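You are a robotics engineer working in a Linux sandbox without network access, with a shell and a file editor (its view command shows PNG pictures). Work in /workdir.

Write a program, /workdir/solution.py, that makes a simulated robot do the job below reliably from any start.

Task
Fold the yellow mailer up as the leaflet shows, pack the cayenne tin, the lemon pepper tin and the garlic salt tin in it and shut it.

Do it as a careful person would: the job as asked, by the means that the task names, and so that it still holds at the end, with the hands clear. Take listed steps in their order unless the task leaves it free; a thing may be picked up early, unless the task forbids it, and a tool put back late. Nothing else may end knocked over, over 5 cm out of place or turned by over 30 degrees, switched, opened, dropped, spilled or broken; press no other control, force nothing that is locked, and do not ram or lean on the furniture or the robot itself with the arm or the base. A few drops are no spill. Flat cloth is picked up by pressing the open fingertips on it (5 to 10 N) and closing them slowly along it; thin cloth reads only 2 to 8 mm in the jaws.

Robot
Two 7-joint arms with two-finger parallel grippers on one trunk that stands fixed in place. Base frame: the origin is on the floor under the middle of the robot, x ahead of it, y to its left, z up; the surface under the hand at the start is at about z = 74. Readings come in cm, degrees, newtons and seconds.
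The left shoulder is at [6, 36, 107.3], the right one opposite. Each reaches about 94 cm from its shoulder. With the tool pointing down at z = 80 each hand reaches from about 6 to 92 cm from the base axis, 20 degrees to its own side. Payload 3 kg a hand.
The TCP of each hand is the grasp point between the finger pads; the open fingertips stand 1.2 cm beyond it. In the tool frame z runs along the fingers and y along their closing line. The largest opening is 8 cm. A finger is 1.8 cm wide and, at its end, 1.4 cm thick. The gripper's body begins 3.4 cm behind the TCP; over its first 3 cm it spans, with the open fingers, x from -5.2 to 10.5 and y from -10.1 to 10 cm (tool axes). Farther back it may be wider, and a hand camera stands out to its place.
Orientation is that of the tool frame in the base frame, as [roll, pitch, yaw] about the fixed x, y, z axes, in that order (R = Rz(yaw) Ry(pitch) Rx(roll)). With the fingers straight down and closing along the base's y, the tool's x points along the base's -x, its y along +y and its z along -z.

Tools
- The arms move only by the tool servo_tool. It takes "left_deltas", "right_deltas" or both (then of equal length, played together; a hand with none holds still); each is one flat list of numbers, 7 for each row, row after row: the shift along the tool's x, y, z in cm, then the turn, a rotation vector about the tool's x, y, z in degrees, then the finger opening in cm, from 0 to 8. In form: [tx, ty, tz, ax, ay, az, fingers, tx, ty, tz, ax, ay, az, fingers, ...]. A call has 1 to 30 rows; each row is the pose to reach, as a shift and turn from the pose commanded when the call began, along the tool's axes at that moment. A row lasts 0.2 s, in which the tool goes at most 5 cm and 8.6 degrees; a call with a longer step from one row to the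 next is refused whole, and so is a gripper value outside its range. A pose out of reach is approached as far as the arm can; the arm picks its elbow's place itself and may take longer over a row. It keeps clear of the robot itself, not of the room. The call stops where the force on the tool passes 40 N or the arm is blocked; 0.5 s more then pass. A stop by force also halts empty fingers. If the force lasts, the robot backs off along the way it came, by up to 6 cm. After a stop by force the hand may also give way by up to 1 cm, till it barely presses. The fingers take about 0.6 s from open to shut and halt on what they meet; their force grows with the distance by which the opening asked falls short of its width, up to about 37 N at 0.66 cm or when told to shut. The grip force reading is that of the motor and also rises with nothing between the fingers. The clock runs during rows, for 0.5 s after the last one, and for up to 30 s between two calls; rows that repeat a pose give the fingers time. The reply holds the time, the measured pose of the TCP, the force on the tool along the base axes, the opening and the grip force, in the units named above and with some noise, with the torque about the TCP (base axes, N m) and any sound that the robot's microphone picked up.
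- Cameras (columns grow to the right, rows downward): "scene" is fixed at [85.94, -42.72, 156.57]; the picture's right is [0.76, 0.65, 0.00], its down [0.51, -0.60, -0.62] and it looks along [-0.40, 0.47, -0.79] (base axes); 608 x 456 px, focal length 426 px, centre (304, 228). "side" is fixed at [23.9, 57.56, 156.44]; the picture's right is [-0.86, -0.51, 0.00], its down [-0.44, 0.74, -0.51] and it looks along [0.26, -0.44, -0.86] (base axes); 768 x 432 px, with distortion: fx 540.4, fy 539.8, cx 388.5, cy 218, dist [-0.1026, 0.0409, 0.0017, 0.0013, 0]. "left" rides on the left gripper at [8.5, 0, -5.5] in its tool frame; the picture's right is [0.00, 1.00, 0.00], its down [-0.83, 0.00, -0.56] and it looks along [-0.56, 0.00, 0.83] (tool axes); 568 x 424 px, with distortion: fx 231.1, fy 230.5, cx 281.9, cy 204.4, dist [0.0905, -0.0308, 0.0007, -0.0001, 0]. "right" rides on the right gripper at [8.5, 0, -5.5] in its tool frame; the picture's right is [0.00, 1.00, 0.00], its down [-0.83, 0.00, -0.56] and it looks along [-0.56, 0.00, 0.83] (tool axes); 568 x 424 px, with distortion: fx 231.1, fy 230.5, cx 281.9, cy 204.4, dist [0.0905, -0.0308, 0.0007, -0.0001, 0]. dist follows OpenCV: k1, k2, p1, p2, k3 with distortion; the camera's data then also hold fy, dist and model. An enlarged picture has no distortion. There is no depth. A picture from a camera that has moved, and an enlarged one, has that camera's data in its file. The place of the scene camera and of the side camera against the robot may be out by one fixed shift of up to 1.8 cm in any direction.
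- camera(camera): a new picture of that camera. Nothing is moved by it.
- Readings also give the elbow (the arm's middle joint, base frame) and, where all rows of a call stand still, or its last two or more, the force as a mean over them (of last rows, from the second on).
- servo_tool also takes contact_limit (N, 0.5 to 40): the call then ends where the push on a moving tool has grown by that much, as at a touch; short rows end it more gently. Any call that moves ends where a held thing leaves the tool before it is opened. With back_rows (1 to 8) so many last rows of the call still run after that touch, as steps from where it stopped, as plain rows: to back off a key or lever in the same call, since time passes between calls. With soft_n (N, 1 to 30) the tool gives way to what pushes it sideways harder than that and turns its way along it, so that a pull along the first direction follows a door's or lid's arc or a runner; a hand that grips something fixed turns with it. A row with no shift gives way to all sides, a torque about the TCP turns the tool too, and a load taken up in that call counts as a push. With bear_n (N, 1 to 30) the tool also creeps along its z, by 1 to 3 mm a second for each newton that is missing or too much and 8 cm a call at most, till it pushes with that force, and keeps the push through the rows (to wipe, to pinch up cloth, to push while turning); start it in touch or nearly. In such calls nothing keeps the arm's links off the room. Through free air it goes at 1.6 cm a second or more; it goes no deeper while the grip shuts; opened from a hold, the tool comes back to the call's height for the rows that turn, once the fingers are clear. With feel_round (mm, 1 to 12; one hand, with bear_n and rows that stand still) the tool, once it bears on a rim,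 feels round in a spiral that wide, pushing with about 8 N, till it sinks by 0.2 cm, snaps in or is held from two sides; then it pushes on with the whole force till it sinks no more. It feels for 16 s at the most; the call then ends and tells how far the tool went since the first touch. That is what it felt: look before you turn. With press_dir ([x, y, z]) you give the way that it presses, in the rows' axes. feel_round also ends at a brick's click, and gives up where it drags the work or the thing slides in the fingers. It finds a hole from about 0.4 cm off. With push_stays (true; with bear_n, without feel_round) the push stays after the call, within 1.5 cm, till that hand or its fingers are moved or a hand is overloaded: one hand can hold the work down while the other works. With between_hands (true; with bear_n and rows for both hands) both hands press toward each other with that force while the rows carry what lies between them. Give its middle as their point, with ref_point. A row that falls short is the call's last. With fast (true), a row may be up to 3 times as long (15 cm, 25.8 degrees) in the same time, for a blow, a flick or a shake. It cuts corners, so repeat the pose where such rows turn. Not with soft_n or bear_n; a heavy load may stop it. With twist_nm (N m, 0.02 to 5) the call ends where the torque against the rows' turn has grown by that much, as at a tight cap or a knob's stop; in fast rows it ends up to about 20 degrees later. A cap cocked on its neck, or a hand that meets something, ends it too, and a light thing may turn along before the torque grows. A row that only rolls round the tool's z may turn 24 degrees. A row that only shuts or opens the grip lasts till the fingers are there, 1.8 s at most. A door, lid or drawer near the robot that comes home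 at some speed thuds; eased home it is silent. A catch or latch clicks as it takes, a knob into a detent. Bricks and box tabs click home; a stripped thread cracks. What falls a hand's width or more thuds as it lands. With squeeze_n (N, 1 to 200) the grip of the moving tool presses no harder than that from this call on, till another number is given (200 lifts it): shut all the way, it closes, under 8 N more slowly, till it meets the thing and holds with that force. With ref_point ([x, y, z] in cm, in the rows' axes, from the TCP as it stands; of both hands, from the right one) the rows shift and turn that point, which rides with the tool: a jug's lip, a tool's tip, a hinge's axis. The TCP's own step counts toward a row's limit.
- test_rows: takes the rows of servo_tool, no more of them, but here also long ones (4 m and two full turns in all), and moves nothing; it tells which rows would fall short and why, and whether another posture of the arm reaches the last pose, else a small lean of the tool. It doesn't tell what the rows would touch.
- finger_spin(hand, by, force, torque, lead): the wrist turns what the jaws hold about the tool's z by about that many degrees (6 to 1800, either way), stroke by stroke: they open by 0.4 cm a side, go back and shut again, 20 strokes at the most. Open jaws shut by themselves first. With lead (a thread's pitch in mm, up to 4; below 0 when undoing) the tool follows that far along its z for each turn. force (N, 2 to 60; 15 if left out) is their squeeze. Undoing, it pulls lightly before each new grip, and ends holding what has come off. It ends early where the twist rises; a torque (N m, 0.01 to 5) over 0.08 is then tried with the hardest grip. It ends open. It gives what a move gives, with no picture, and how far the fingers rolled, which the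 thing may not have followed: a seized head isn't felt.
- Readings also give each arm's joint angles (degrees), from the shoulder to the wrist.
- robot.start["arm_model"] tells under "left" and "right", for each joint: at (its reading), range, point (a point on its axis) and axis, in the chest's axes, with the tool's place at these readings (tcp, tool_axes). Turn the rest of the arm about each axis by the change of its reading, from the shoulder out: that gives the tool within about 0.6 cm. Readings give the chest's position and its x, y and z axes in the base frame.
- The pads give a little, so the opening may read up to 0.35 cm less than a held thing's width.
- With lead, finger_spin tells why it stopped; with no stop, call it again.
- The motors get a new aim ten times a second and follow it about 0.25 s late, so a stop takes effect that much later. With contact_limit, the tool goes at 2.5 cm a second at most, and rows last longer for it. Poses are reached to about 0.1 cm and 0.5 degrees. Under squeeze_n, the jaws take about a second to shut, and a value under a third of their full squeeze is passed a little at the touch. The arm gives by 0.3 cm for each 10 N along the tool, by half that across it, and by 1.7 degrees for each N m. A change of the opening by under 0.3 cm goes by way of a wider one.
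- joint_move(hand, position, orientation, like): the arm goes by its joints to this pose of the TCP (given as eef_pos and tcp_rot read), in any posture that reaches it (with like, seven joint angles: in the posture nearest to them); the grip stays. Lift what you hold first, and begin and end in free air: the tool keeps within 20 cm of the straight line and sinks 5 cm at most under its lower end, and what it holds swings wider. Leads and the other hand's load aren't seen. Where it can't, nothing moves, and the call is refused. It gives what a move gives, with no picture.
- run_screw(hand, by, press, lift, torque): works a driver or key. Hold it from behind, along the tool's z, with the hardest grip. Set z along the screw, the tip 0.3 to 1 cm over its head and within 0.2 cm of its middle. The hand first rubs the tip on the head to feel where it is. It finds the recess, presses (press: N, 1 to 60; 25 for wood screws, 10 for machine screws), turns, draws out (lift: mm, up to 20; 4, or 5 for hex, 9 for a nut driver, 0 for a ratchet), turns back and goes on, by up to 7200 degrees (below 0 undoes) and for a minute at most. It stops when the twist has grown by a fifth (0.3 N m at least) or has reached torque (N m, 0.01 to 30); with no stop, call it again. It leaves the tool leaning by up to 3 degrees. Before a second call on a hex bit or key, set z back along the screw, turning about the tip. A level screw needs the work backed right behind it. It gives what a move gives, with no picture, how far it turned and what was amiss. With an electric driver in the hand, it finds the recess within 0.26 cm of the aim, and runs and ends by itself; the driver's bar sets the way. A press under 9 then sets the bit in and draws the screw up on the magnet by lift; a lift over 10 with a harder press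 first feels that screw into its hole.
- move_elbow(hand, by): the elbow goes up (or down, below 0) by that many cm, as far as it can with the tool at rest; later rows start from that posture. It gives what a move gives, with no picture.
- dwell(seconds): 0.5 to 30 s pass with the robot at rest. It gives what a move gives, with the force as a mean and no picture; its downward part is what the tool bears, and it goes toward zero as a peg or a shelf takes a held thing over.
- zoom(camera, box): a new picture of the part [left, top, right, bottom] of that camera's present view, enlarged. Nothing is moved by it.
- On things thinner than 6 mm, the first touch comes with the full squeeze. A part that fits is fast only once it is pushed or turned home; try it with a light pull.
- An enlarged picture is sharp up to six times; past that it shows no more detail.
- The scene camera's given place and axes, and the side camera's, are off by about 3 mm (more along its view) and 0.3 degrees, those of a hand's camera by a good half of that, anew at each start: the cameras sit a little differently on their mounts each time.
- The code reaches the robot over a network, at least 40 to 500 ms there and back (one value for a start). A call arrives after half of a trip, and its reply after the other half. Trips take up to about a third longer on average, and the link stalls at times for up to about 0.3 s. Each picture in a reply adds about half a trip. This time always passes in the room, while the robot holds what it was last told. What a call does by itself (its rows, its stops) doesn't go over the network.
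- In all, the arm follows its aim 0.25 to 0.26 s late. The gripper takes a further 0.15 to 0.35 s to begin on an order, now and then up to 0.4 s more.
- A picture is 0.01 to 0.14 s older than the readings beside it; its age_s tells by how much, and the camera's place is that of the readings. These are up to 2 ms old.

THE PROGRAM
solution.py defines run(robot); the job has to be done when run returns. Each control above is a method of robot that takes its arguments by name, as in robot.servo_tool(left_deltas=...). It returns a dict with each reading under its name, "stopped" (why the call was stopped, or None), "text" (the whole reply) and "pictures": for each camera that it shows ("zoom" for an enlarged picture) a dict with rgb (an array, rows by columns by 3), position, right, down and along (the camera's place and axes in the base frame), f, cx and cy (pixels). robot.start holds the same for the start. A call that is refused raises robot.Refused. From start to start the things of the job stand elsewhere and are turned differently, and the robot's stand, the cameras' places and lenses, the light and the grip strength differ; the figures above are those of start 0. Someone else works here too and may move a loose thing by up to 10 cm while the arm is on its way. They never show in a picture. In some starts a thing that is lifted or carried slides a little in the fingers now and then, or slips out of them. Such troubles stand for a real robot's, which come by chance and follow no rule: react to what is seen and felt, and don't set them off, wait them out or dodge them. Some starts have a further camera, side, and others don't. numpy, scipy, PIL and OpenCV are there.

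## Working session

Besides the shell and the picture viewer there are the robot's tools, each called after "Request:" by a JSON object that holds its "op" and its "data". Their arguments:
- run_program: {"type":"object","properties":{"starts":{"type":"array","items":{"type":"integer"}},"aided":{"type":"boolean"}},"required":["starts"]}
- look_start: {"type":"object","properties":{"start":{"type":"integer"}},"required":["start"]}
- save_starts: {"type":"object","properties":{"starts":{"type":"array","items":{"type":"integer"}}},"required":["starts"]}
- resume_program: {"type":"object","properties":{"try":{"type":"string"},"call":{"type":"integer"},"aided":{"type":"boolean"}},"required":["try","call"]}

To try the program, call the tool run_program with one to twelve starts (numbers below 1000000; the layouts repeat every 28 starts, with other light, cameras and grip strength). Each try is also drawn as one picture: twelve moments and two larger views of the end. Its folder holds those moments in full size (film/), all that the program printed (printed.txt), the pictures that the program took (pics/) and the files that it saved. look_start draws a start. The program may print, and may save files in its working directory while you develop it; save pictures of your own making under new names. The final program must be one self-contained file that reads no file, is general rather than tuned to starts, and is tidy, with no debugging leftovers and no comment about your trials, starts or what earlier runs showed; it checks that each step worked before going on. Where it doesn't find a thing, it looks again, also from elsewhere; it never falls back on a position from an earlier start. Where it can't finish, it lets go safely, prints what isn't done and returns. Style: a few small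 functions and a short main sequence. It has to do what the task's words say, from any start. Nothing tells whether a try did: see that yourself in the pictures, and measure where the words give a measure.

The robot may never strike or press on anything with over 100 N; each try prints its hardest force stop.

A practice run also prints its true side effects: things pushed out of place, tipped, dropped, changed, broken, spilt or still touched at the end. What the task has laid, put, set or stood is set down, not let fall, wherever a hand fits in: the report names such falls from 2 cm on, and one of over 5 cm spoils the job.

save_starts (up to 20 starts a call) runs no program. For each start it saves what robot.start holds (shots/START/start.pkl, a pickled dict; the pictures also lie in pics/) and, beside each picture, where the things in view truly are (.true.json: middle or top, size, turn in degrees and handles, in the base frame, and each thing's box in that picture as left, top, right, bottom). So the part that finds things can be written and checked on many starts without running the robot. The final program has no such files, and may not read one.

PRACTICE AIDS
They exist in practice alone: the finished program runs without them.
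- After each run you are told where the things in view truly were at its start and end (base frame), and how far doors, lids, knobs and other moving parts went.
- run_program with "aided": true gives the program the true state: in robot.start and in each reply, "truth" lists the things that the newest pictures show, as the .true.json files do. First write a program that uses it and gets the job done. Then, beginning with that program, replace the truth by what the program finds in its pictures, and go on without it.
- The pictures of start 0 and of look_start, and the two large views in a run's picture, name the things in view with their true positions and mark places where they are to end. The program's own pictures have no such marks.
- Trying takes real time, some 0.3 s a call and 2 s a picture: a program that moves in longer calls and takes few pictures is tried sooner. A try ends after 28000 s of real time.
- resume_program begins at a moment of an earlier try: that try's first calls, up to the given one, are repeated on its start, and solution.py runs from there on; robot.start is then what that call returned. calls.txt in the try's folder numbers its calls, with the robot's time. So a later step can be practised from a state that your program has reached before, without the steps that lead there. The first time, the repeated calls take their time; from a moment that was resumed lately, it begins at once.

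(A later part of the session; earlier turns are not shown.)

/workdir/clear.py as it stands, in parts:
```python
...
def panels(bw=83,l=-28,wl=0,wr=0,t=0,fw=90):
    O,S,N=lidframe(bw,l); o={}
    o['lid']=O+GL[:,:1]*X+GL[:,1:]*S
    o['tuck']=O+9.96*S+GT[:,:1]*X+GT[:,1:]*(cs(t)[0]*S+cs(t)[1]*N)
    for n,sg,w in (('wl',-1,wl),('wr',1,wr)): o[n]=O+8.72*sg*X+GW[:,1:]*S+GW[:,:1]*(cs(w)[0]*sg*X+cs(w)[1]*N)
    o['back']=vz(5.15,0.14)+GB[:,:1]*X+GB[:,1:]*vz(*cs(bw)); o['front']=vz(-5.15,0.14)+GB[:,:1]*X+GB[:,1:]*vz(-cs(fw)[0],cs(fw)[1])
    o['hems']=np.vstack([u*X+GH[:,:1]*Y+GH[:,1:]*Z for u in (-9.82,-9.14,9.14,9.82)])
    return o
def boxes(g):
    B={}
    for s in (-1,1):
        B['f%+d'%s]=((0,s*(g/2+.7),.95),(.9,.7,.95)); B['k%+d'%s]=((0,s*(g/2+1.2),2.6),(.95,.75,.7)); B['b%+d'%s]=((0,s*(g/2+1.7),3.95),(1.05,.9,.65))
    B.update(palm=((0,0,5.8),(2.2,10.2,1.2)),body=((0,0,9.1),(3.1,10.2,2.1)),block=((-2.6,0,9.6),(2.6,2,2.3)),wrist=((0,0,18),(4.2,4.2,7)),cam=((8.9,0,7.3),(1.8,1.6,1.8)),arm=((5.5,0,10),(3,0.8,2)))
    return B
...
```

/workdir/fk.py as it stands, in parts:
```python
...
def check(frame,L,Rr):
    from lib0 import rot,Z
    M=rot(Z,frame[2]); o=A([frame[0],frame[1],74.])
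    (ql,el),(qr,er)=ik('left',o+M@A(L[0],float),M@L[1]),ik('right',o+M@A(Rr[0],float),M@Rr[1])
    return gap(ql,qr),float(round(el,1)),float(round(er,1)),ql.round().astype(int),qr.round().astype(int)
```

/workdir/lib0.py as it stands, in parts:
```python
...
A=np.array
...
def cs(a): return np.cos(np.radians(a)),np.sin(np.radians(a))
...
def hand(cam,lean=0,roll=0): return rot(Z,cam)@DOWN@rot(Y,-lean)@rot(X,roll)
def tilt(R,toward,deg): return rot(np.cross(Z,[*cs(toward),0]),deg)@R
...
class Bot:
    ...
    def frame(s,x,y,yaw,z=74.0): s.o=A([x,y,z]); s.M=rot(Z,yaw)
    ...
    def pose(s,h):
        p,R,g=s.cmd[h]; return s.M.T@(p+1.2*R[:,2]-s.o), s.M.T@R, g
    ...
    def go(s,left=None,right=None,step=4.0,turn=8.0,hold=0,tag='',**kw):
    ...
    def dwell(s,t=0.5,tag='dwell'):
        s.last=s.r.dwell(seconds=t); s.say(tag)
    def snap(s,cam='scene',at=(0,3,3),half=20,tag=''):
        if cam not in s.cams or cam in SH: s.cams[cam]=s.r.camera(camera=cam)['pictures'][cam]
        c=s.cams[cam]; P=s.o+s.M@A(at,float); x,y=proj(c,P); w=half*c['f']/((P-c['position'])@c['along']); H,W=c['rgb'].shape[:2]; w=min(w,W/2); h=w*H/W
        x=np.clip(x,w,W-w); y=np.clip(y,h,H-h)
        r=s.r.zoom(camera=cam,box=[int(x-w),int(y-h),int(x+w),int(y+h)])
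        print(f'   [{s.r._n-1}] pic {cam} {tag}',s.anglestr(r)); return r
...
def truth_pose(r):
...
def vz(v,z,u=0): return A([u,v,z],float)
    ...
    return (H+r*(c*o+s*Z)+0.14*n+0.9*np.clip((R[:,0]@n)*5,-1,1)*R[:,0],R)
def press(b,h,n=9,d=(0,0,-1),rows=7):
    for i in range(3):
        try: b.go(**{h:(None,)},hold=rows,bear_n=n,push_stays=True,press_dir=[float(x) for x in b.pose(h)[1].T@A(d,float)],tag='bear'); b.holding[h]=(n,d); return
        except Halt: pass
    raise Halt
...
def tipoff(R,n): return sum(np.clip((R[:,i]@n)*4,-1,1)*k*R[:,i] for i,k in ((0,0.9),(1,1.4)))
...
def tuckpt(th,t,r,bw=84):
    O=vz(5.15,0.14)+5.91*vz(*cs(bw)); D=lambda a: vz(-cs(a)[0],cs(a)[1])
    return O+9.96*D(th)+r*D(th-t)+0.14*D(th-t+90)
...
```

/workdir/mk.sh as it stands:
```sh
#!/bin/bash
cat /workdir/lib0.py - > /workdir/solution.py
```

```bash
cd /workdir; cat > c.py <<'E'
from clear import *
def d2(P,tip,R,g,keys):
    Q=(P-A(tip))@R*[1,1,-1]; o=9
    for n,(c,h) in boxes(g).items():
        if n[0] in keys and (len(n)==3)==(keys=='fkb') and n!='cam' or (keys!='fkb' and n in('palm','body','block','cam')):
            q=np.abs(Q-c)-h; o=min(o,(np.linalg.norm(np.maximum(q,0),axis=1)+np.minimum(q.max(1),0)).min()-0.14)
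    return o
for hd,ln,u,s in ((180,50,-7.4,7),(165,45,-7.4,7),(165,50,-7.2,7),(155,45,-7.2,7)):
  R=hand(hd,ln); print(hd,ln,u,s)
  for th in (131,110,90,70,55,42):
    O=vz(5.15,0.14)+5.91*vz(*cs(86)); S=vz(-cs(th)[0],cs(th)[1]); N=vz(cs(th)[1],cs(th)[0])
    kw=dict(bw=86,l=180-th-86,wl=93,wr=95,t=45); Pn=panels(**kw); n=5
    while d2(Pn['lid'],O+u*X+s*S+n*N,R,0,'fkb')>0 and n>-1: n-=0.05
    p=O+u*X+s*S+n*N
    print('  ',th,'n=%.2f'%n,np.round(p,1),'body clear %.1f'%d2(np.vstack(list(Pn.values())),p,R,0,'#'),'tuck %.1f'%d2(Pn['tuck'],p,R,0,'fkb'))
E
python3 c.py
```

```text
180 50 -7.4 7
   131 n=3.15 [-7.4 12.5  9.3] body clear 0.7 tuck 1.6
   110 n=2.75 [-7.4 10.5 11.7] body clear 1.1 tuck 1.1
   90 n=2.05 [-7.4  7.6 13. ] body clear 1.1 tuck 0.6
   70 n=1.55 [-7.4  4.6 13.1] body clear 1.1 tuck 0.4
   55 n=1.65 [-7.4  2.9 12.7] body clear 2.2 tuck 1.0
   42 n=1.25 [-7.4  1.2 11.6] body clear 2.8 tuck 1.1
165 45 -7.4 7
   131 n=2.80 [-7.4 12.3  9.5] body clear 0.6 tuck 1.2
   110 n=2.40 [-7.4 10.2 11.8] body clear 1.1 tuck 1.0
   90 n=1.80 [-7.4  7.4 13. ] body clear 1.6 tuck 0.7
   70 n=1.40 [-7.4  4.5 13.1] body clear 2.3 tuck 0.6
   55 n=1.15 [-7.4  2.5 12.4] body clear 2.8 tuck 0.9
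   42 n=1.10 [-7.4  1.1 11.5] body clear 3.3 tuck 1.4
165 50 -7.2 7
   131 n=2.70 [-7.2 12.2  9.5] body clear 0.8 tuck 1.3
   110 n=2.35 [-7.2 10.2 11.8] body clear 1.3 tuck 1.1
   90 n=1.75 [-7.2  7.3 13. ] body clear 1.7 tuck 0.8
   70 n=1.40 [-7.2  4.5 13.1] body clear 2.3 tuck 0.6
   55 n=1.40 [-7.2  2.7 12.6] body clear 2.9 tuck 1.1
   42 n=1.15 [-7.2  1.1 11.6] body clear 3.2 tuck 1.4
155 45 -7.2 7
   131 n=2.55 [-7.2 12.1  9.6] body clear 0.5 tuck 0.9
   110 n=2.20 [-7.2 10.  11.9] body clear 1.2 tuck 1.0
   90 n=1.55 [-7.2  7.1 13. ] body clear 1.8 tuck 0.8
   70 n=1.30 [-7.2  4.4 13.1] body clear 2.5 tuck 0.7
   55 n=1.05 [-7.2  2.4 12.4] body clear 3.0 tuck 1.0
   42 n=0.90 [-7.2  1.  11.4] body clear 3.4 tuck 1.3
```

```bash
cd /workdir; cat >> lib0.py <<'E'
def lidpt(th,s,n=0.14,bw=86): return vz(5.15,0.14)+5.91*vz(*cs(bw))+s*vz(-cs(th)[0],cs(th)[1])+n*vz(cs(th)[1],cs(th)[0])
def shut(b,u=0):
    G=lambda w,**k: b.go(left=w,**k); R=hand(165,45)
    P=lambda th,n,u=-7.4:(lidpt(th,7,n)+u*X,R,0)
    G([P(131,0,-20),P(131,4,-14),P(131,3.8)],tag='behind')
    for th,n in ((120,2.6),(105,2.25),(90,1.8),(70,1.4),(55,1.15),(42,1.1)): G(P(th,n),step=0.8,tag='th%d'%th)
    def S(th,s,lean,g,u=u):
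        R=tilt(hand(180),-90,lean); c=vz(cs(lean)[0],cs(lean)[1]); k=np.clip((th+lean)/10,-1,1)
        return (lidpt(th,s)-(g/2+0.7-0.7*k)*c+u*X,R,g)
    G([(lidpt(42,7,0.5)-4*X,tilt(hand(175,20),90,25),0),S(42,6.3,-42,0)],step=0.8,turn=5,tag='square')
    G([S(42,7,-42,g) for g in (1.5,3,4.5,5)],step=0.5,tag='opened')
    def T(th,t,r,s):
        p,q=tuckpt(th,t,r,86),lidpt(th,s); d=q-p
        return S(th,s,np.degrees(np.arctan2(d[2],d[1])),np.linalg.norm(d))
    G(S(42,7,-20,5),step=0.6,tag='-20'); G(S(41,7,0,5),step=0.6,tag='0')
    for a in ((40,80,3.2,7),(38,95,3.0,7.2),(34,103,2.8,7.3)): G(T(*a),step=0.4,tag=str(a))
    b.snap('scene',(0,0,6),16); b.snap('left',(0,-3,7),10)
    for a in ((28,103,2.6,7.3),(22,101,2.3,7.2),(17,97,2.0,7)): G(T(*a),step=0.4,tag=str(a))
    G(S(12,7,8,6),step=0.4,tag='12'); G(S(5,7,0,6.5),step=0.4,tag='5');G(S(0,7,0,6.5),step=0.4,tag='0')
    G((b.pose('left')[0]+4*Z,),step=0.5,tag='up')
    b.go(right=(b.pose('right')[0]+[3,0,5],),left=((-25,0,20),),step=1); b.dwell(10)
    b.snap('scene',(0,0,6),16)
E
./mk.sh <<'E'
def job(b,robot):
    b.frame(*truth_pose(robot.start)); b.cmd['right'][2]=5; b.cmd['left'][2]=4
    shut(b)
E
```

```text
(no output)
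```

Request:
{"op": "resume_program", "data": {"try": "077_start14", "call": 174, "aided": true}}

```text
start 14: the program ran to its end; ended at 483 s after 28 calls; force stops 0; side effects: none; picture: runs/078_start14/film.png
truly, at the start (base frame, cm): yellow mailer middle [52.2, 21.9, 74.1], turned -23.0 degrees; cayenne tin middle [47.2, -18.7, 75.6], turned -105.0 degrees; yellow mailer inside top [52.4, 22.3, 74.3], turned -23.0 degrees; lemon pepper tin middle [55.3, -21.3, 75.6], turned -110.0 degrees; garlic salt tin middle [63.4, -24.0, 75.6], turned -104.0 degrees; yellow mailer back wall middle [55.3, 29.4, 74.1], turned to -0.0 degrees (shut 90.0, open 0.0); yellow mailer right back ear middle [66.1, 24.7, 74.1], turned to 0.0 degrees (shut 90.0, open 0.0); yellow mailer right lid wing middle [68.4, 32.6, 74.1], turned to 0.0 degrees (shut 90.0, open 0.0); yellow mailer lid middle [58.4, 36.7, 74.1], turned to -0.0 degrees (shut 90.0, open 0.0); yellow mailer right outer wall middle [64.0, 17.0, 74.1], turned to -0.0 degrees (shut 90.0, open 0.0); yellow mailer right wall top middle [67.0, 15.7, 74.1], turned to -0.0 degrees (shut 90.0, open 0.0); yellow mailer tuck flap middle [61.3, 43.7, 74.1], turned to -0.0 degrees (shut 90.0, open 0.0); yellow mailer right inner wall middle [70.0, 14.5, 74.1], turned to -0.0 degrees (shut 90.0, open 0.0); yellow mailer left back ear middle [44.4, 33.8, 74.1], turned to 0.0 degrees (shut 90.0, open 0.0); yellow mailer left lid wing middle [48.4, 40.9, 74.1], turned to 0.0 degrees (shut 90.0, open 0.0); yellow mailer front wall middle [49.1, 14.5, 74.1], turned to 0.0 degrees (shut 90.0, open 0.0)
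truly, at the end (base frame, cm): yellow mailer middle [37.8, 22.5, 74.1], turned -47.0 degrees; cayenne tin middle [48.2, -8.2, 74.8], turned -148.0 degrees; yellow mailer inside top [38.1, 22.8, 74.3], turned -47.0 degrees; lemon pepper tin middle [37.6, 22.9, 75.1], turned -138.0 degrees; garlic salt tin middle [42.1, 19.3, 75.1], turned -138.0 degrees; yellow mailer right wall top middle [44.2, 15.5, 80.1], turned to 87.3 degrees (shut 90.0, open 0.0); yellow mailer right lid wing middle [43.4, 16.1, 81.6], turned to 96.3 degrees (shut 90.0, open 0.0); yellow mailer right outer wall middle [44.5, 15.3, 77.1], turned to 89.5 degrees (shut 90.0, open 0.0); yellow mailer right front ear middle [41.9, 13.3, 77.2], turned to 89.4 degrees (shut 90.0, open 0.0); yellow mailer lid middle [38.6, 23.3, 83.2], turned to 49.4 degrees (shut 90.0, open 0.0); yellow mailer tuck flap middle [33.9, 18.9, 86.6], turned to 34.7 degrees (shut 90.0, open 0.0); yellow mailer front wall middle [33.7, 18.7, 77.1], turned to 83.3 degrees (shut 90.0, open 0.0); yellow mailer back wall middle [41.5, 25.9, 77.1], turned to 91.3 degrees (shut 90.0, open 0.0); yellow mailer left lid wing middle [31.8, 28.6, 81.6], turned to 93.3 degrees (shut 90.0, open 0.0); yellow mailer left wall top middle [31.3, 29.5, 80.1], turned to 88.2 degrees (shut 90.0, open 0.0); yellow mailer left inner wall middle [31.5, 29.2, 77.2], turned to 91.1 degrees (shut 90.0, open 0.0)
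truly, parts that move: yellow mailer back wall turns from 90 (shut) to 0 (open) degrees: -0 at the start, -0 to 91.3 on the way, 91.3 at the end; yellow mailer right back ear turns from 90 (shut) to 0 (open) degrees: 0 at the start, 0 to 90.3 on the way, 89.4 at the end; yellow mailer right lid wing turns from 90 (shut) to 0 (open) degrees: 0 at the start, 0 to 96.8 on the way, 96.3 at the end; yellow mailer lid turns from 90 (shut) to 0 (open) degrees: -0 at the start, -34.8 to 85.3 on the way, 49.4 at the end; yellow mailer right outer wall turns from 90 (shut) to 0 (open) degrees: -0 at the start, -0 to 90.4 on the way, 89.5 at the end; yellow mailer right wall top turns from 90 (shut) to 0 (open) degrees: -0 at the start, -0 to 87.3 on the way, 87.3 at the end; yellow mailer tuck flap turns from 90 (shut) to 0 (open) degrees: -0 at the start, -0 to 45.3 on the way, 34.7 at the end; yellow mailer right inner wall turns from 90 (shut) to 0 (open) degrees: -0 at the start, -0 to 92 on the way, 92 at the end
[1] behind L[-7.52 13.06  8.85] M=49.1,22.1,-89.9 bw=84 fw=84 l=-35 lbe=89 llwg=94 rbe=90 riw=92 rlwg=96 row=90 rwt=87 tf=45
[2] th120 L[-7.32 11.35 10.76] F[-2.   1.   0.3] l=-24 lwt=88 tf=43
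[3] th105 L[-7.26  9.5  12.2 ] F[-1.2 -0.2 -1.1] M=49.1,22.1,-89.9 tilt1 l=-9 llwg=93
[4] th90 L[-7.33  7.5  13.03] F[-1.9  2.3 -0.2] M=48.8,22.3,-88.4 tilt2 l=1
[5] th70 L[-7.28  4.53 13.01] M=47.0,22.9,-78.5 tilt1 bw=86 l=0 rbe=89 rlwg=94
[6] th55 L[-7.32  2.56 12.43] M=47.0,22.9,-78.2 bw=87 l=13
[7] th42 L[-7.27  1.11 11.62] F[1.  1.4 1.8] l=25 liw=91
[8] square L[-0.03  0.46 10.89] F[-2.7  1.9  1.8] M=46.8,22.9,-77.1 tilt1 bw=91 fw=83 l=33 rbe=90 rlwg=97
[9] opened L[ 0.03 -1.87 12.83] F[0.2 1.5 0.4] g5.07 M=42.9,23.2,-56.8 tilt2 l=27 rbe=89 rlwg=96
[10] -20 L[ 0.01 -1.86 11.76] F[0.7 1.8 1.8] g5.07 M=42.8,23.2,-56.2 l=38 row=89
[11] 0 L[ 0.01 -2.14 10.82] F[0.8 1.8 1.7] g5.07 M=42.8,23.1,-55.9 l=51
[12] (40, 80, 3.2, 7) L[ 0.06 -2.22 10.59] F[ 0.6 -0.   2.2] M=42.6,23.1,-55.2 l=53 row=90
[13] (38, 95, 3.0, 7.2) L[ 0.08 -2.1  10.27] F[ 0.1 -0.4  3. ] l=57
[14] (34, 103, 2.8, 7.3) L[ 0.15 -2.24  9.75] d[ 0.15 -0.12  0.11] F[ 1.6 -0.7  4.3] l=63
   [16] pic scene  
   [18] pic left  M=42.6,23.1,-55.5
[19] (28, 103, 2.6, 7.3) L[ 0.15 -2.49  8.99] F[1.7 0.8 1.4] M=42.6,23.1,-55.2 l=72
[20] (22, 101, 2.3, 7.2) L[ 0.11 -2.65  8.23] F[2.5 0.8 3.3] g3.51 M=42.6,23.1,-55.0 l=80
[21] (17, 97, 2.0, 7) L[ 0.03 -2.7   7.68] F[1.1 1.3 4.7] g3.47 l=84 tf=41
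[22] 12 L[-0.02 -4.2   7.15] F[-0.1  1.1  2. ] g5.9 M=39.7,22.9,-46.3 l=85 tf=34
[23] 5 L[-0.05 -4.96  6.73] g6.42 M=38.7,23.0,-46.7 l=83 tf=35
[24] 0 L[-0.05 -5.16  6.44] d[-0.05  0.23  0.26] F[-2.1  5.3 11.1] g6.38 M=38.5,23.0,-46.6 l=85 tf=29
[25] up L[-0.05 -5.45 10.06] g6.42 M=37.8,22.5,-46.9 l=52 tf=35
[27] dwell L[-24.98  -0.05  20.08] g6.42 R[13.37 -0.27  8.64] d[ 0.01  0.01 -0.59] l=49
   [28] pic scene  M=37.8,22.5,-47.0 low=90
```

```bash
cd /workdir; cat >> lib0.py <<'E'
def holddown(b,n=29):
    R=hand(0,20); p=A([9.96,-0.1,6.2])+0.25*R[:,0]
    b.go(right=[(A([16,-0.3,16]),R,6.5),(p+2*Z,),(p+0.4*Z,)],tag='rim'); press(b,'right',n,(-0.08,0,-1))
def shut(b,u=-1.5):
    G=lambda w,**k: b.go(left=w,**k)
    def P(th,R,s=9.2,gap=0):
        n=vz(cs(th)[1],cs(th)[0]); return (lidpt(th,s,0.14+gap)+tipoff(R,n)+u*X,R,0)
    R=hand(-90,-14)
    p=P(131,R,9.6,1.5); G([(vz(8,27,-8),R,0),(p[0]+[0,1,10],),(p[0]+[0,1,0],)],tag='behind')
    for th in (120,105,90,70,55,42): G(P(th,R,9.0),step=0.8,tag='th%d'%th)
    def S(th,s,lean,g,u=u):
        R=tilt(hand(180),-90,lean); c=vz(cs(lean)[0],cs(lean)[1]); k=np.clip((th+lean)/10,-1,1)
        return (lidpt(th,s)-(g/2+0.7-0.7*k)*c+u*X,R,g)
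    G([P(42,tilt(hand(a),90,l),s) for a,l,s in ((-90,30,8.2),(-90,42,7.4),(-135,42,7),(-180,42,7))],step=0.8,turn=7,tag='square')
    G([S(42,7,-42,g) for g in (1.5,3,4.5,5)],step=0.5,tag='opened')
    def T(th,t,r,s):
        p,q=tuckpt(th,t,r,86),lidpt(th,s); d=q-p
        return S(th,s,np.degrees(np.arctan2(d[2],d[1])),np.linalg.norm(d))
    G(S(42,7,-20,5),step=0.6,tag='-20'); G(S(41,7,0,5),step=0.6,tag='0')
    for a in ((40,80,3.2,7),(38,95,3.0,7.2),(34,103,2.8,7.3)): G(T(*a),step=0.4,tag=str(a))
    b.snap('scene',(0,0,6),16); b.snap('left',(0,-3,7),10)
    for a in ((28,103,2.6,7.3),(22,101,2.3,7.2),(17,97,2.0,7)): G(T(*a),step=0.4,tag=str(a))
    G(S(12,7,8,6),step=0.4,tag='12'); G(S(5,7,0,6.5),step=0.4,tag='5');G(S(0,7,0,6.5),step=0.4,tag='0')
    G((b.pose('left')[0]+4*Z,),step=0.5,tag='up')
    b.go(right=(b.pose('right')[0]+[3,0,5],),left=((-25,0,20),),step=1); b.dwell(10)
    b.snap('scene',(0,0,6),16)
E
./mk.sh <<'E'
def job(b,robot):
    b.frame(*truth_pose(robot.start)); b.cmd['right'][2]=5; b.cmd['left'][2]=4
    holddown(b); shut(b)
E
```

```text
(no output)
```

Request:
{"op": "resume_program", "data": {"try": "077_start14", "call": 173, "aided": true}}

```text
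start 14: the program ran to its end; ended at 468 s after 23 calls; force stops 4, the hardest at 44 N; side effects: fry mailer lid is still touched; fry mailer right side is still touched; fry mailer right roll is still touched; fry mailer flap is still touched; picture: runs/079_start14/film.png
truly, at the start (base frame, cm): yellow mailer middle [52.2, 21.9, 74.1], turned -23.0 degrees; cayenne tin middle [47.2, -18.7, 75.6], turned -105.0 degrees; yellow mailer inside top [52.4, 22.3, 74.3], turned -23.0 degrees; lemon pepper tin middle [55.3, -21.3, 75.6], turned -110.0 degrees; garlic salt tin middle [63.4, -24.0, 75.6], turned -104.0 degrees; yellow mailer back wall middle [55.3, 29.4, 74.1], turned to -0.0 degrees (shut 90.0, open 0.0); yellow mailer right back ear middle [66.1, 24.7, 74.1], turned to 0.0 degrees (shut 90.0, open 0.0); yellow mailer right lid wing middle [68.4, 32.6, 74.1], turned to 0.0 degrees (shut 90.0, open 0.0); yellow mailer lid middle [58.4, 36.7, 74.1], turned to -0.0 degrees (shut 90.0, open 0.0); yellow mailer right outer wall middle [64.0, 17.0, 74.1], turned to -0.0 degrees (shut 90.0, open 0.0); yellow mailer right wall top middle [67.0, 15.7, 74.1], turned to -0.0 degrees (shut 90.0, open 0.0); yellow mailer tuck flap middle [61.3, 43.7, 74.1], turned to -0.0 degrees (shut 90.0, open 0.0); yellow mailer right inner wall middle [70.0, 14.5, 74.1], turned to -0.0 degrees (shut 90.0, open 0.0); yellow mailer left back ear middle [44.4, 33.8, 74.1], turned to 0.0 degrees (shut 90.0, open 0.0); yellow mailer left lid wing middle [48.4, 40.9, 74.1], turned to 0.0 degrees (shut 90.0, open 0.0); yellow mailer front wall middle [49.1, 14.5, 74.1], turned to 0.0 degrees (shut 90.0, open 0.0)
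truly, at the end (base frame, cm): yellow mailer middle [39.2, 21.9, 74.1], turned -39.0 degrees; cayenne tin middle [48.2, -8.2, 74.8], turned -148.0 degrees; yellow mailer inside top [39.5, 22.2, 74.3], turned -39.0 degrees; lemon pepper tin middle [38.9, 22.3, 75.1], turned -128.0 degrees; garlic salt tin middle [43.7, 19.4, 75.1], turned -129.0 degrees; yellow mailer right wall top middle [46.7, 16.0, 80.0], turned to 92.9 degrees (shut 90.0, open 0.0); yellow mailer right outer wall middle [46.9, 15.8, 77.1], turned to 89.5 degrees (shut 90.0, open 0.0); yellow mailer right front ear middle [44.7, 13.5, 77.2], turned to 89.4 degrees (shut 90.0, open 0.0); yellow mailer lid middle [41.0, 24.2, 84.6], turned to 23.7 degrees (shut 90.0, open 0.0); yellow mailer right inner wall middle [46.4, 16.2, 77.1], turned to 86.4 degrees (shut 90.0, open 0.0); yellow mailer right lid wing middle [47.8, 16.8, 83.8], turned to 56.3 degrees (shut 90.0, open 0.0); yellow mailer right back ear middle [48.4, 18.2, 76.9], turned to 89.4 degrees (shut 90.0, open 0.0); yellow mailer tuck flap middle [38.1, 20.5, 89.1], turned to 64.7 degrees (shut 90.0, open 0.0); yellow mailer back wall middle [42.4, 25.9, 77.1], turned to 91.2 degrees (shut 90.0, open 0.0); yellow mailer left lid wing middle [33.1, 28.0, 83.7], turned to 93.3 degrees (shut 90.0, open 0.0); yellow mailer front wall middle [35.8, 17.7, 77.1], turned to 84.3 degrees (shut 90.0, open 0.0)
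truly, parts that move: yellow mailer back wall turns from 90 (shut) to 0 (open) degrees: -0 at the start, -0 to 91.3 on the way, 91.2 at the end; yellow mailer right back ear turns from 90 (shut) to 0 (open) degrees: 0 at the start, 0 to 91.2 on the way, 89.4 at the end; yellow mailer right lid wing turns from 90 (shut) to 0 (open) degrees: 0 at the start, 0 to 96.5 on the way, 56.3 at the end; yellow mailer lid turns from 90 (shut) to 0 (open) degrees: -0 at the start, -34.8 to 23.7 on the way, 23.7 at the end; yellow mailer right outer wall turns from 90 (shut) to 0 (open) degrees: -0 at the start, -0 to 90.6 on the way, 89.5 at the end; yellow mailer right wall top turns from 90 (shut) to 0 (open) degrees: -0 at the start, -0 to 92.9 on the way, 92.9 at the end; yellow mailer tuck flap turns from 90 (shut) to 0 (open) degrees: -0 at the start, -0 to 65 on the way, 64.7 at the end; yellow mailer right inner wall turns from 90 (shut) to 0 (open) degrees: -0 at the start, -0 to 92 on the way, 86.4 at the end
the right forearm leant on something, up to 21 N M=44.5,23.0,-65.5 bw=91 l=13 rbe=89 rlwg=27
[12] square L[-1.43  1.18 11.36] d[0.02 0.18 0.13] the left forearm leant on something, up to 42 N hardest press of base, trunk or arm so far: 37 N M=43.1,23.1,-58.3 l=1 rbe=90 rlwg=41
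[13] opened L[-1.5  -1.79 13.04] g4.94 hardest press of base, trunk or arm so far: 37 N M=39.7,22.2,-39.6 tilt2 l=7 rlwg=55
[14] -20 L[-1.54 -1.84 11.8 ] g4.94 hardest press of base, trunk or arm so far: 37 N M=39.6,22.1,-39.6 l=16
[15] 0 L[-1.44 -1.9  11.06] d[0.06 0.22 0.33] F[-3.1  1.7 10.5] g4.94 hardest press of base, trunk or arm so far: 37 N M=39.5,22.1,-39.5 l=23 rbe=89 riw=88 rlwg=54 row=89 rwt=91 tf=51
[16] (40, 80, 3.2, 7) L[-1.39 -1.96 10.96] d[0.11 0.2  0.39] F[-2.7  4.  15.5] hardest press of base, trunk or arm so far: 37 N fw=84 l=24 rwt=92 tf=57
[17] SPIKE left L[-1.11 -2.08 10.85] F[0.2 1.3 5.3] R[10.33 -0.13  5.8 ] F[ 1.7 -0.4  0.9] hardest press of base, trunk or arm so far: 37 N stopped in row 2 (left hand): the force on the tool passed its limit at 44 N (the readings are from after the stop); the commanded pose is now the measured one M=39.3,21.8,-38.4 riw=87 rlwg=55 row=90 tf=58
    stopped in row 2 (left hand): the force on the tool passed its limit at 44 N (the readings are from after the stop); the commanded pose is now the measured one
[18] bear R[10.16 -0.2   5.4 ] F[ 6.  -5.4 28.6] hardest press of base, trunk or arm so far: 37 N M=39.3,21.8,-38.2 rlwg=56 row=89 tf=62
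[19] SPIKE left L[-1.15 -2.07 10.97] F[ 0.  -0.8  4.7] R[10.15 -0.04  5.49] F[2.3 2.9 5.2] hardest press of base, trunk or arm so far: 37 N stopped in row 2 (left hand): the force on the tool passed its limit at 44 N (the readings are from after the stop); the commanded pose is now the measured one M=39.2,21.9,-37.9 l=23 rbe=90 row=90 rwt=93
    stopped in row 2 (left hand): the force on the tool passed its limit at 44 N (the readings are from after the stop); the commanded pose is now the measured one
[20] bear R[10.03 -0.1   5.21] F[ 4.9 -3.5 27.6] g6.57 hardest press of base, trunk or arm so far: 37 N M=39.2,21.9,-38.2 l=24 rbe=89 tf=64
[21] (38, 95, 3.0, 7.2) L[-1.07 -1.98 10.98] F[-2.5 -2.7  4.9] q[-42   7  56 152 -18  23 -59] hardest press of base, trunk or arm so far: 37 N stopped in row 2 (left hand): the force on the tool passed its limit at 40 N (the readings are from after the stop); the commanded pose is now the measured one M=39.2,21.9,-38.5 riw=86 tf=65
HALT
   [23] pic scene
```

```bash
cd /workdir; head -12 runs/079_start14/printed.txt | cut -c1-260; python3 - <<'E'
from PIL import Image
im=Image.open('/workdir/runs/079_start14/film.png'); im.crop((0,400,1280,1000)).save('/workdir/pics/b.jpg',quality=88)
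E
```

```text
[1] rim R[10.26 -0.26  6.48] M=49.0,22.1,-90.1 bw=84 fw=86 l=-35 liw=91 lwt=88 rbe=89 riw=92 rlwg=96 row=90 rwt=87 tf=45
[2] bear R[10.1  -0.24  6.01] F[ 7.3 -8.  28.8] M=49.1,22.1,-89.9 rbe=91
[3] behind L[-1.65 15.01 12.03] M=49.1,22.2,-89.9 lbe=89 llwg=94 row=91
[4] th120 L[-1.36 11.02 13.57] F[-0.3  1.6  0.5] M=49.1,22.2,-90.1 l=-20
[5] th105 L[-1.29  8.93 14.51] d[0.21 0.03 0.04] F[ 1.1  1.7 -0.2] l=-7
[6] th90 L[-1.54  6.86 14.9 ] d[-0.04  0.28  0.09] F[-2.7  9.3  0.6] M=48.7,22.4,-87.4 tilt1 l=3 row=90
[7] th70 L[-1.93  4.15 14.96] d[-0.43  0.66  0.64] F[-15.2  15.7  10.8] M=46.0,23.1,-73.3 tilt6 l=4 rlwg=88
[8] SPIKE left L[-2.33  3.11 14.89] F[-1.8  0.7  0.8] g1.41 R[10.3  -0.33  6.04] F[ 1.2 -1.3  4.3] stopped in row 3 (left hand): the force on the tool passed its limit at 44 N (the readings are from after the stop); the commanded pose is now the measured one M
    stopped in row 3 (left hand): the force on the tool passed its limit at 44 N (the readings are from after the stop); the commanded pose is now the measured one
[9] bear R[10.14 -0.28  5.79] F[ 4.3 -6.2 29.6] g6.56 M=45.1,23.0,-69.0 l=-1
[10] th55 L[-1.27  1.59 13.48] d[0.23 0.2  0.21] F[0.1 4.1 3.7] M=45.0,23.0,-68.5 bw=90 l=9 rlwg=38
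[11] th42 L[-1.4   0.43 12.48] d[0.1  0.59 0.54] F[0.1 4.7 7.1] the right forearm leant on something, up to 21 N M=44.5,23.0,-65.5 bw=91 l=13 rbe=89 rlwg=27
```

View /workdir/pics/b.jpg

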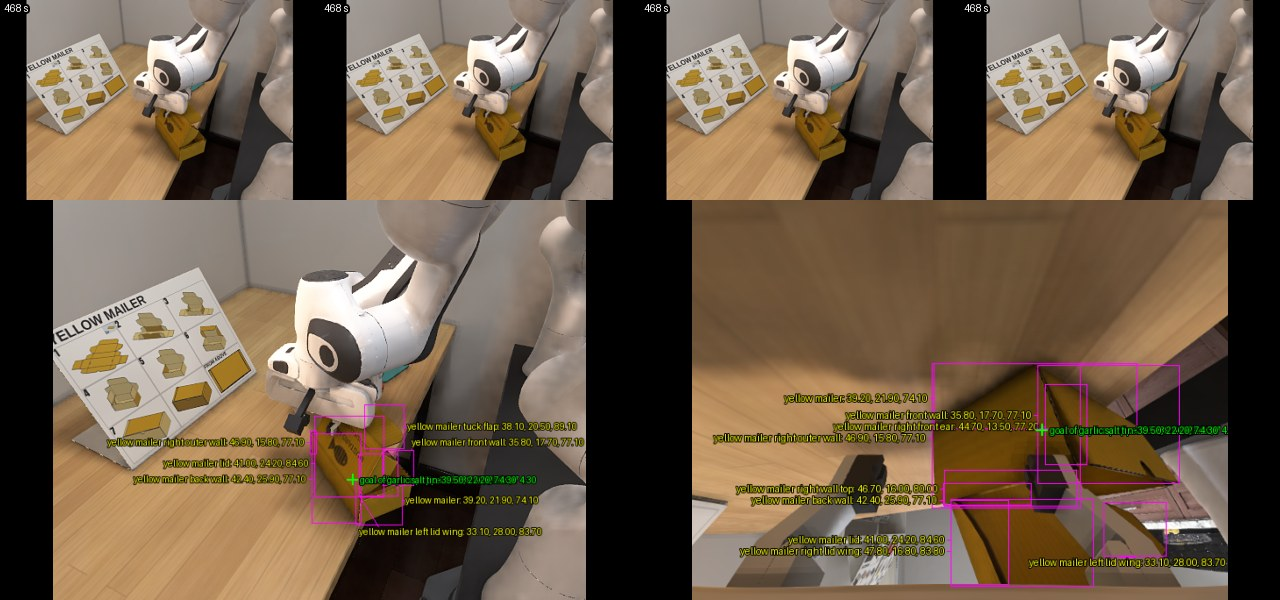

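```bash
cd /workdir; cat > c.py <<'E'
from lib0 import *
from fk import check
for ln in (20,34):
  Rr=(A([10.2,-0.1,6]),hand(0,ln))
  for name,L in (('push42',(A([-1.5,0.4,12.5]),hand(-90,-14))),('push42 -4',(A([-4,0.4,12.5]),hand(-90,-14))),('sq',(A([-1.5,1,11]),tilt(hand(-135),90,42))),('sq-4',(A([-4,1,11]),tilt(hand(-135),90,42))),('sq180',(A([-2,1,11]),tilt(hand(180),90,42))),('str',(A([-2,-2,9]),tilt(hand(180),-90,20)))):
    print(ln,name,check((49,22,-90),L,Rr))
E
python3 c.py
python3 - <<'E'
s=open('/workdir/lib0.py').read()
i=s.rindex('def holddown'); t=s[i:]
t=t.replace("R=hand(0,20); p=A([9.96,-0.1,6.2])+0.25*R[:,0]","R=hand(0,34); p=A([9.96,-0.3,6.2])+0.1*R[:,0]").replace("n=29","n=25").replace("(-0.08,0,-1)","(0,0,-1)").replace("def shut(b,u=-1.5)","def shut(b,u=-4)")
s=s[:i]+t
open('/workdir/lib0.py','w').write(s)
E
./mk.sh <<'E'
def job(b,robot):
    b.frame(*truth_pose(robot.start)); b.cmd['right'][2]=5; b.cmd['left'][2]=4
    holddown(b); q(b,'right'); shut(b)
E
```

```text
20 push42 ((5.9, 3, 5), 0.0, 0.0, array([  9,  10,   6, 136,   4,  48,  12]), array([ 21,  38,  25, 117,   0,  15, -50]))
20 push42 -4 ((7.7, 3, 5), 0.0, 0.0, array([  8,   9,   4, 137,   3,  47,  10]), array([ 21,  38,  25, 117,   0,  15, -50]))
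20 sq ((6.5, 3, 5), 0.0, 0.0, array([  4,  29,   9, 111,   5,  81, -34]), array([ 21,  38,  25, 117,   0,  15, -50]))
20 sq-4 ((8.2, 3, 4), 0.0, 0.0, array([  3,  28,   8, 113,   4,  81, -36]), array([ 21,  38,  25, 117,   0,  15, -50]))
20 sq180 ((7.0, 3, 4), 0.0, 0.0, array([  0,  29,  13, 112,   3,  81, -78]), array([ 21,  38,  25, 117,   0,  15, -50]))
20 str ((8.9, 5, 5), 0.0, 0.0, array([ 18,  10, -12, 151, -88,   0,   4]), array([ 21,  38,  25, 117,   0,  15, -50]))
34 push42 ((6.5, 3, 3), 0.0, 0.0, array([  9,  10,   6, 136,   4,  48,  12]), array([  6,  44,  41, 121,  17,   3, -74]))
34 push42 -4 ((8.2, 3, 3), 0.0, 0.0, array([  8,   9,   4, 137,   3,  47,  10]), array([  6,  44,  41, 121,  17,   3, -74]))
34 sq ((11.3, 3, 4), 0.0, 0.0, array([  4,  29,   9, 111,   5,  81, -34]), array([  6,  44,  41, 121,  17,   3, -74]))
34 sq-4 ((13.1, 3, 4), 0.0, 0.0, array([  3,  28,   8, 113,   4,  81, -36]), array([  6,  44,  41, 121,  17,   3, -74]))
34 sq180 ((11.9, 3, 4), 0.0, 0.0, array([  0,  29,  13, 112,   3,  81, -78]), array([  6,  44,  41, 121,  17,   3, -74]))
34 str ((9.7, 4, 3), 0.0, 0.0, array([ 18,  10, -12, 151, -88,   0,   4]), array([  6,  44,  41, 121,  17,   3, -74]))
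```

Request:
{"op": "resume_program", "data": {"try": "077_start14", "call": 173, "aided": true}}

```text
start 14: the program ran to its end; ended at 470 s after 28 calls; force stops 0; side effects: fry mailer lid is still touched; fry mailer right side is still touched; fry mailer right roll is still touched; picture: runs/080_start14/film.png
truly, at the start (base frame, cm): yellow mailer middle [52.2, 21.9, 74.1], turned -23.0 degrees; cayenne tin middle [47.2, -18.7, 75.6], turned -105.0 degrees; yellow mailer inside top [52.4, 22.3, 74.3], turned -23.0 degrees; lemon pepper tin middle [55.3, -21.3, 75.6], turned -110.0 degrees; garlic salt tin middle [63.4, -24.0, 75.6], turned -104.0 degrees; yellow mailer back wall middle [55.3, 29.4, 74.1], turned to -0.0 degrees (shut 90.0, open 0.0); yellow mailer right back ear middle [66.1, 24.7, 74.1], turned to 0.0 degrees (shut 90.0, open 0.0); yellow mailer right lid wing middle [68.4, 32.6, 74.1], turned to 0.0 degrees (shut 90.0, open 0.0); yellow mailer lid middle [58.4, 36.7, 74.1], turned to -0.0 degrees (shut 90.0, open 0.0); yellow mailer right outer wall middle [64.0, 17.0, 74.1], turned to -0.0 degrees (shut 90.0, open 0.0); yellow mailer right wall top middle [67.0, 15.7, 74.1], turned to -0.0 degrees (shut 90.0, open 0.0); yellow mailer tuck flap middle [61.3, 43.7, 74.1], turned to -0.0 degrees (shut 90.0, open 0.0); yellow mailer right inner wall middle [70.0, 14.5, 74.1], turned to -0.0 degrees (shut 90.0, open 0.0); yellow mailer left back ear middle [44.4, 33.8, 74.1], turned to 0.0 degrees (shut 90.0, open 0.0); yellow mailer left lid wing middle [48.4, 40.9, 74.1], turned to 0.0 degrees (shut 90.0, open 0.0); yellow mailer front wall middle [49.1, 14.5, 74.1], turned to 0.0 degrees (shut 90.0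, open 0.0)
truly, at the end (base frame, cm): yellow mailer middle [49.5, 22.4, 74.1], turned -91.0 degrees; cayenne tin middle [48.2, -8.2, 74.8], turned -148.0 degrees; yellow mailer inside top [49.9, 22.4, 74.3], turned -91.0 degrees; lemon pepper tin middle [49.4, 22.9, 75.1], turned 180.0 degrees; yellow mailer right wall top middle [49.4, 12.9, 80.1], turned to 87.1 degrees (shut 90.0, open 0.0); yellow mailer right lid wing middle [48.9, 13.9, 80.0], turned to 96.3 degrees (shut 90.0, open 0.0); yellow mailer right outer wall middle [49.3, 12.6, 77.1], turned to 90.4 degrees (shut 90.0, open 0.0); yellow mailer tuck flap middle [42.8, 22.5, 83.4], turned to 34.8 degrees (shut 90.0, open 0.0); yellow mailer right front ear middle [46.1, 13.0, 77.2], turned to 90.6 degrees (shut 90.0, open 0.0); yellow mailer lid middle [49.9, 22.4, 82.0], turned to 66.0 degrees (shut 90.0, open 0.0); yellow mailer front wall middle [44.0, 22.5, 77.1], turned to 83.4 degrees (shut 90.0, open 0.0); yellow mailer left lid wing middle [49.2, 30.9, 80.0], turned to 93.4 degrees (shut 90.0, open 0.0); yellow mailer left wall top middle [49.7, 31.9, 80.1], turned to 88.3 degrees (shut 90.0, open 0.0); yellow mailer left front ear middle [46.4, 31.9, 77.2], turned to 89.5 degrees (shut 90.0, open 0.0); yellow mailer left inner wall middle [49.7, 31.5, 77.2], turned to 91.0 degrees (shut 90.0, open 0.0); yellow mailer left outer wall middle [49.7, 32.2, 77.1], turned to 89.5 degrees (shut 90.0, open 0.0)
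truly, parts that move: yellow mailer back wall turns from 90 (shut) to 0 (open) degrees: -0 at the start, -0 to 91.3 on the way, 91.3 at the end; yellow mailer right back ear turns from 90 (shut) to 0 (open) degrees: 0 at the start, 0 to 90.6 on the way, 90.6 at the end; yellow mailer right lid wing turns from 90 (shut) to 0 (open) degrees: 0 at the start, 0 to 96.5 on the way, 96.3 at the end; yellow mailer lid turns from 90 (shut) to 0 (open) degrees: -0 at the start, -34.8 to 86.1 on the way, 66 at the end; yellow mailer right outer wall turns from 90 (shut) to 0 (open) degrees: -0 at the start, -0 to 90.5 on the way, 90.4 at the end; yellow mailer right wall top turns from 90 (shut) to 0 (open) degrees: -0 at the start, -0 to 87.3 on the way, 87.1 at the end; yellow mailer tuck flap turns from 90 (shut) to 0 (open) degrees: -0 at the start, -0 to 75.6 on the way, 34.8 at the end; yellow mailer right inner wall turns from 90 (shut) to 0 (open) degrees: -0 at the start, -0 to 92.1 on the way, 92.1 at the end
[1] rim R[10.18 -0.43  6.52] M=49.0,22.1,-90.1 bw=84 fw=86 l=-35 lwt=88 rbe=89 rfe=89 riw=92 rlwg=96 row=90 rwt=87 tf=45
[2] bear R[10.01 -0.45  5.96] F[ 2.4 -4.5 25.7] M=49.0,22.1,-89.8 liw=91 rbe=90 rfe=90
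   q  right [  59   36  -12  113   86   28 -116] [ 20 -15 128]
[3] behind L[-4.16 14.94 12.08] M=49.1,22.1,-89.9 fw=84 llwg=94
[4] th120 L[-3.87 11.03 13.51] M=49.1,22.1,-89.7 l=-21
[5] th105 L[-3.87  8.95 14.45] bw=87 fw=83 l=-13
[6] th90 L[-3.94  6.6  14.73] bw=91 l=-5
[7] th70 L[-3.88  3.45 14.32] M=49.1,22.1,-89.9 l=16
[8] th55 L[-3.88  1.46 13.3 ] F[-0.3  1.   1.7] M=49.1,22.2,-89.8 l=30
[9] th42 L[-3.95 -0.15 11.95] F[0.8 2.3 0. ] M=49.1,22.2,-90.0 l=44
[10] square L[-3.98  0.53 10.8 ] F[-0.6  2.7  0.9] M=49.0,22.2,-89.4
[11] opened L[-4.07 -1.86 12.86] M=48.4,22.4,-85.9 l=40 llwg=93 tf=44
[12] -20 L[-4.   -2.01 11.77] F[ 0.2 -3.3  4. ] M=48.5,22.5,-86.5 l=44 tf=66
[13] 0 L[-3.96 -2.37 10.87] d[ 0.04 -0.24  0.14] F[ 1.8 -4.3  4.2] M=48.5,22.4,-86.6 l=56 tf=76
[14] (40, 80, 3.2, 7) L[-3.96 -2.41 10.77] d[ 0.04 -0.25  0.21] F[ 1.4 -4.6  3.9] g5.03 l=58 tf=75
[15] (38, 95, 3.0, 7.2) L[-3.94 -2.33 10.18] d[ 0.06 -0.3   0.02] F[-1.8 -5.1  3.5] g4.16 M=48.9,22.4,-88.1 l=68
[16] (34, 103, 2.8, 7.3) L[-3.74 -2.49  9.67] d[ 0.26 -0.37  0.03] F[ 2.1 -3.9  2.7] M=49.3,22.3,-89.9 l=72 rfe=91 tf=71
   [18] pic scene  rbe=91
   [20] pic left  lfe=89
[21] (28, 103, 2.6, 7.3) L[-3.9  -2.85  8.87] d[ 0.1  -0.42 -0.04] F[-0.2 -4.5  3.1] M=49.4,22.3,-90.6 l=77 tf=66
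[22] (22, 101, 2.3, 7.2) L[-3.92 -3.01  8.14] d[ 0.08 -0.36 -0.06] F[ 1.3 -3.2  3.1] l=81 tf=64
[23] (17, 97, 2.0, 7) L[-3.96 -3.08  7.54] d[ 0.04 -0.31 -0.07] F[-1.7 -3.8  2.2] M=49.5,22.3,-91.3 l=85 tf=54
[24] 12 L[-4.03 -4.32  7.22] F[-0.8 -1.4  1.2] M=49.5,22.3,-91.1 l=84 tf=45
[25] 5 L[-4.07 -5.1   6.81] F[ 1.1 -1.8  2.6] l=85 lfe=90 tf=36
[26] 0 L[-4.1  -5.24  6.5 ] d[-0.1   0.15  0.32] F[-2.2  2.7  8.3] g6.56 l=86 tf=23
[27] up L[-4.04 -5.57  9.49] q[  32   24  -22  125 -164  -33   89] left hand out of reach, approached as far as the arm can: row 8 (row 8: joint 5, 6 at its end (1 is at the shoulder); short by 0.7 cm and 1.0 degrees) M=49.5,22.4,-91.4 l=66 tf=35
HALT
   [28] pic scene
```

```bash
cd /workdir; cat >> lib0.py <<'E'
def shut(b):
    G=lambda w,**k: b.go(left=w,**k); BW=89
    def P(th,R,s=9.2,gap=0,u=-3):
        n=vz(cs(th)[1],cs(th)[0]); return (lidpt(th,s,0.14+gap,BW)+tipoff(R,n)+u*X,R,0)
    R=hand(-90,-14)
    p=P(128,R,9.6,1.5); G([(vz(8,27,-8),R,0),(p[0]+[0,1,10],),(p[0]+[0,1,0],)],tag='behind')
    G([P(th,R,9.0) for th in (120,105,90,70,55,42)],step=0.8,tag='th42')
    def S(th,s,lean,g,u=1.5):
        R=tilt(hand(180),-90,lean); c=vz(cs(lean)[0],cs(lean)[1]); k=np.clip((th+lean)/10,-1,1)
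        return (lidpt(th,s,0.14,BW)-(g/2+0.7-0.7*k)*c+u*X,R,g)
    G([P(42,tilt(hand(a),90,l),s,0,u) for a,l,s,u in ((-90,30,8.2,-3),(-90,42,7.4,-3),(-135,42,7,-2),(-180,42,7,1.5))],step=0.8,turn=7,tag='square')
    G([S(42,6.5,-44,g) for g in (1.5,3,4.5,6,6.6)],step=0.5,tag='opened')
    def T(th,t,r,s):
        p,q=tuckpt(th,t,r,BW),lidpt(th,s,0.14,BW); d=q-p
        return S(th,s,np.degrees(np.arctan2(d[2],d[1])),np.linalg.norm(d))
    for a in ((42,45,3.8,6.5),(42,60,3.7,6.4),(42,75,3.6,6.2),(41,90,3.4,5.9),(40,102,3.3,5.6),(37,110,3.2,5.2)): G(T(*a),step=0.3,turn=4,tag=str(a))
    for a in ((31,110,3.1,4.6),(26,108,2.7,4.5),(21,104,2.1,4.5),(16,99,1.6,4.5)): G(T(*a),step=0.3,tag=str(a))
    b.snap('scene',(0,0,6),16); b.snap('left',(0,-3,7),10)
    G(S(14,4.7,0,6.9),step=0.3,tag='14'); G(S(6,5,0,6.9),step=0.3,tag='6');G(S(0,5,0,6.9),step=0.3,tag='0');G(S(-4,5,0,6.9),step=0.3,tag='-4')
    G((b.pose('left')[0]+4*Z,),step=0.5,tag='up')
    b.go(right=(b.pose('right')[0]+[3,0,5],),left=((-15,0,20),),step=1); b.dwell(10)
    b.snap('scene',(0,0,6),16)
E
./mk.sh <<'E'
def job(b,robot):
    b.frame(*truth_pose(robot.start)); b.cmd['right'][2]=5; b.cmd['left'][2]=4
    holddown(b,29); shut(b)
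E
```

```text
(no output)
```

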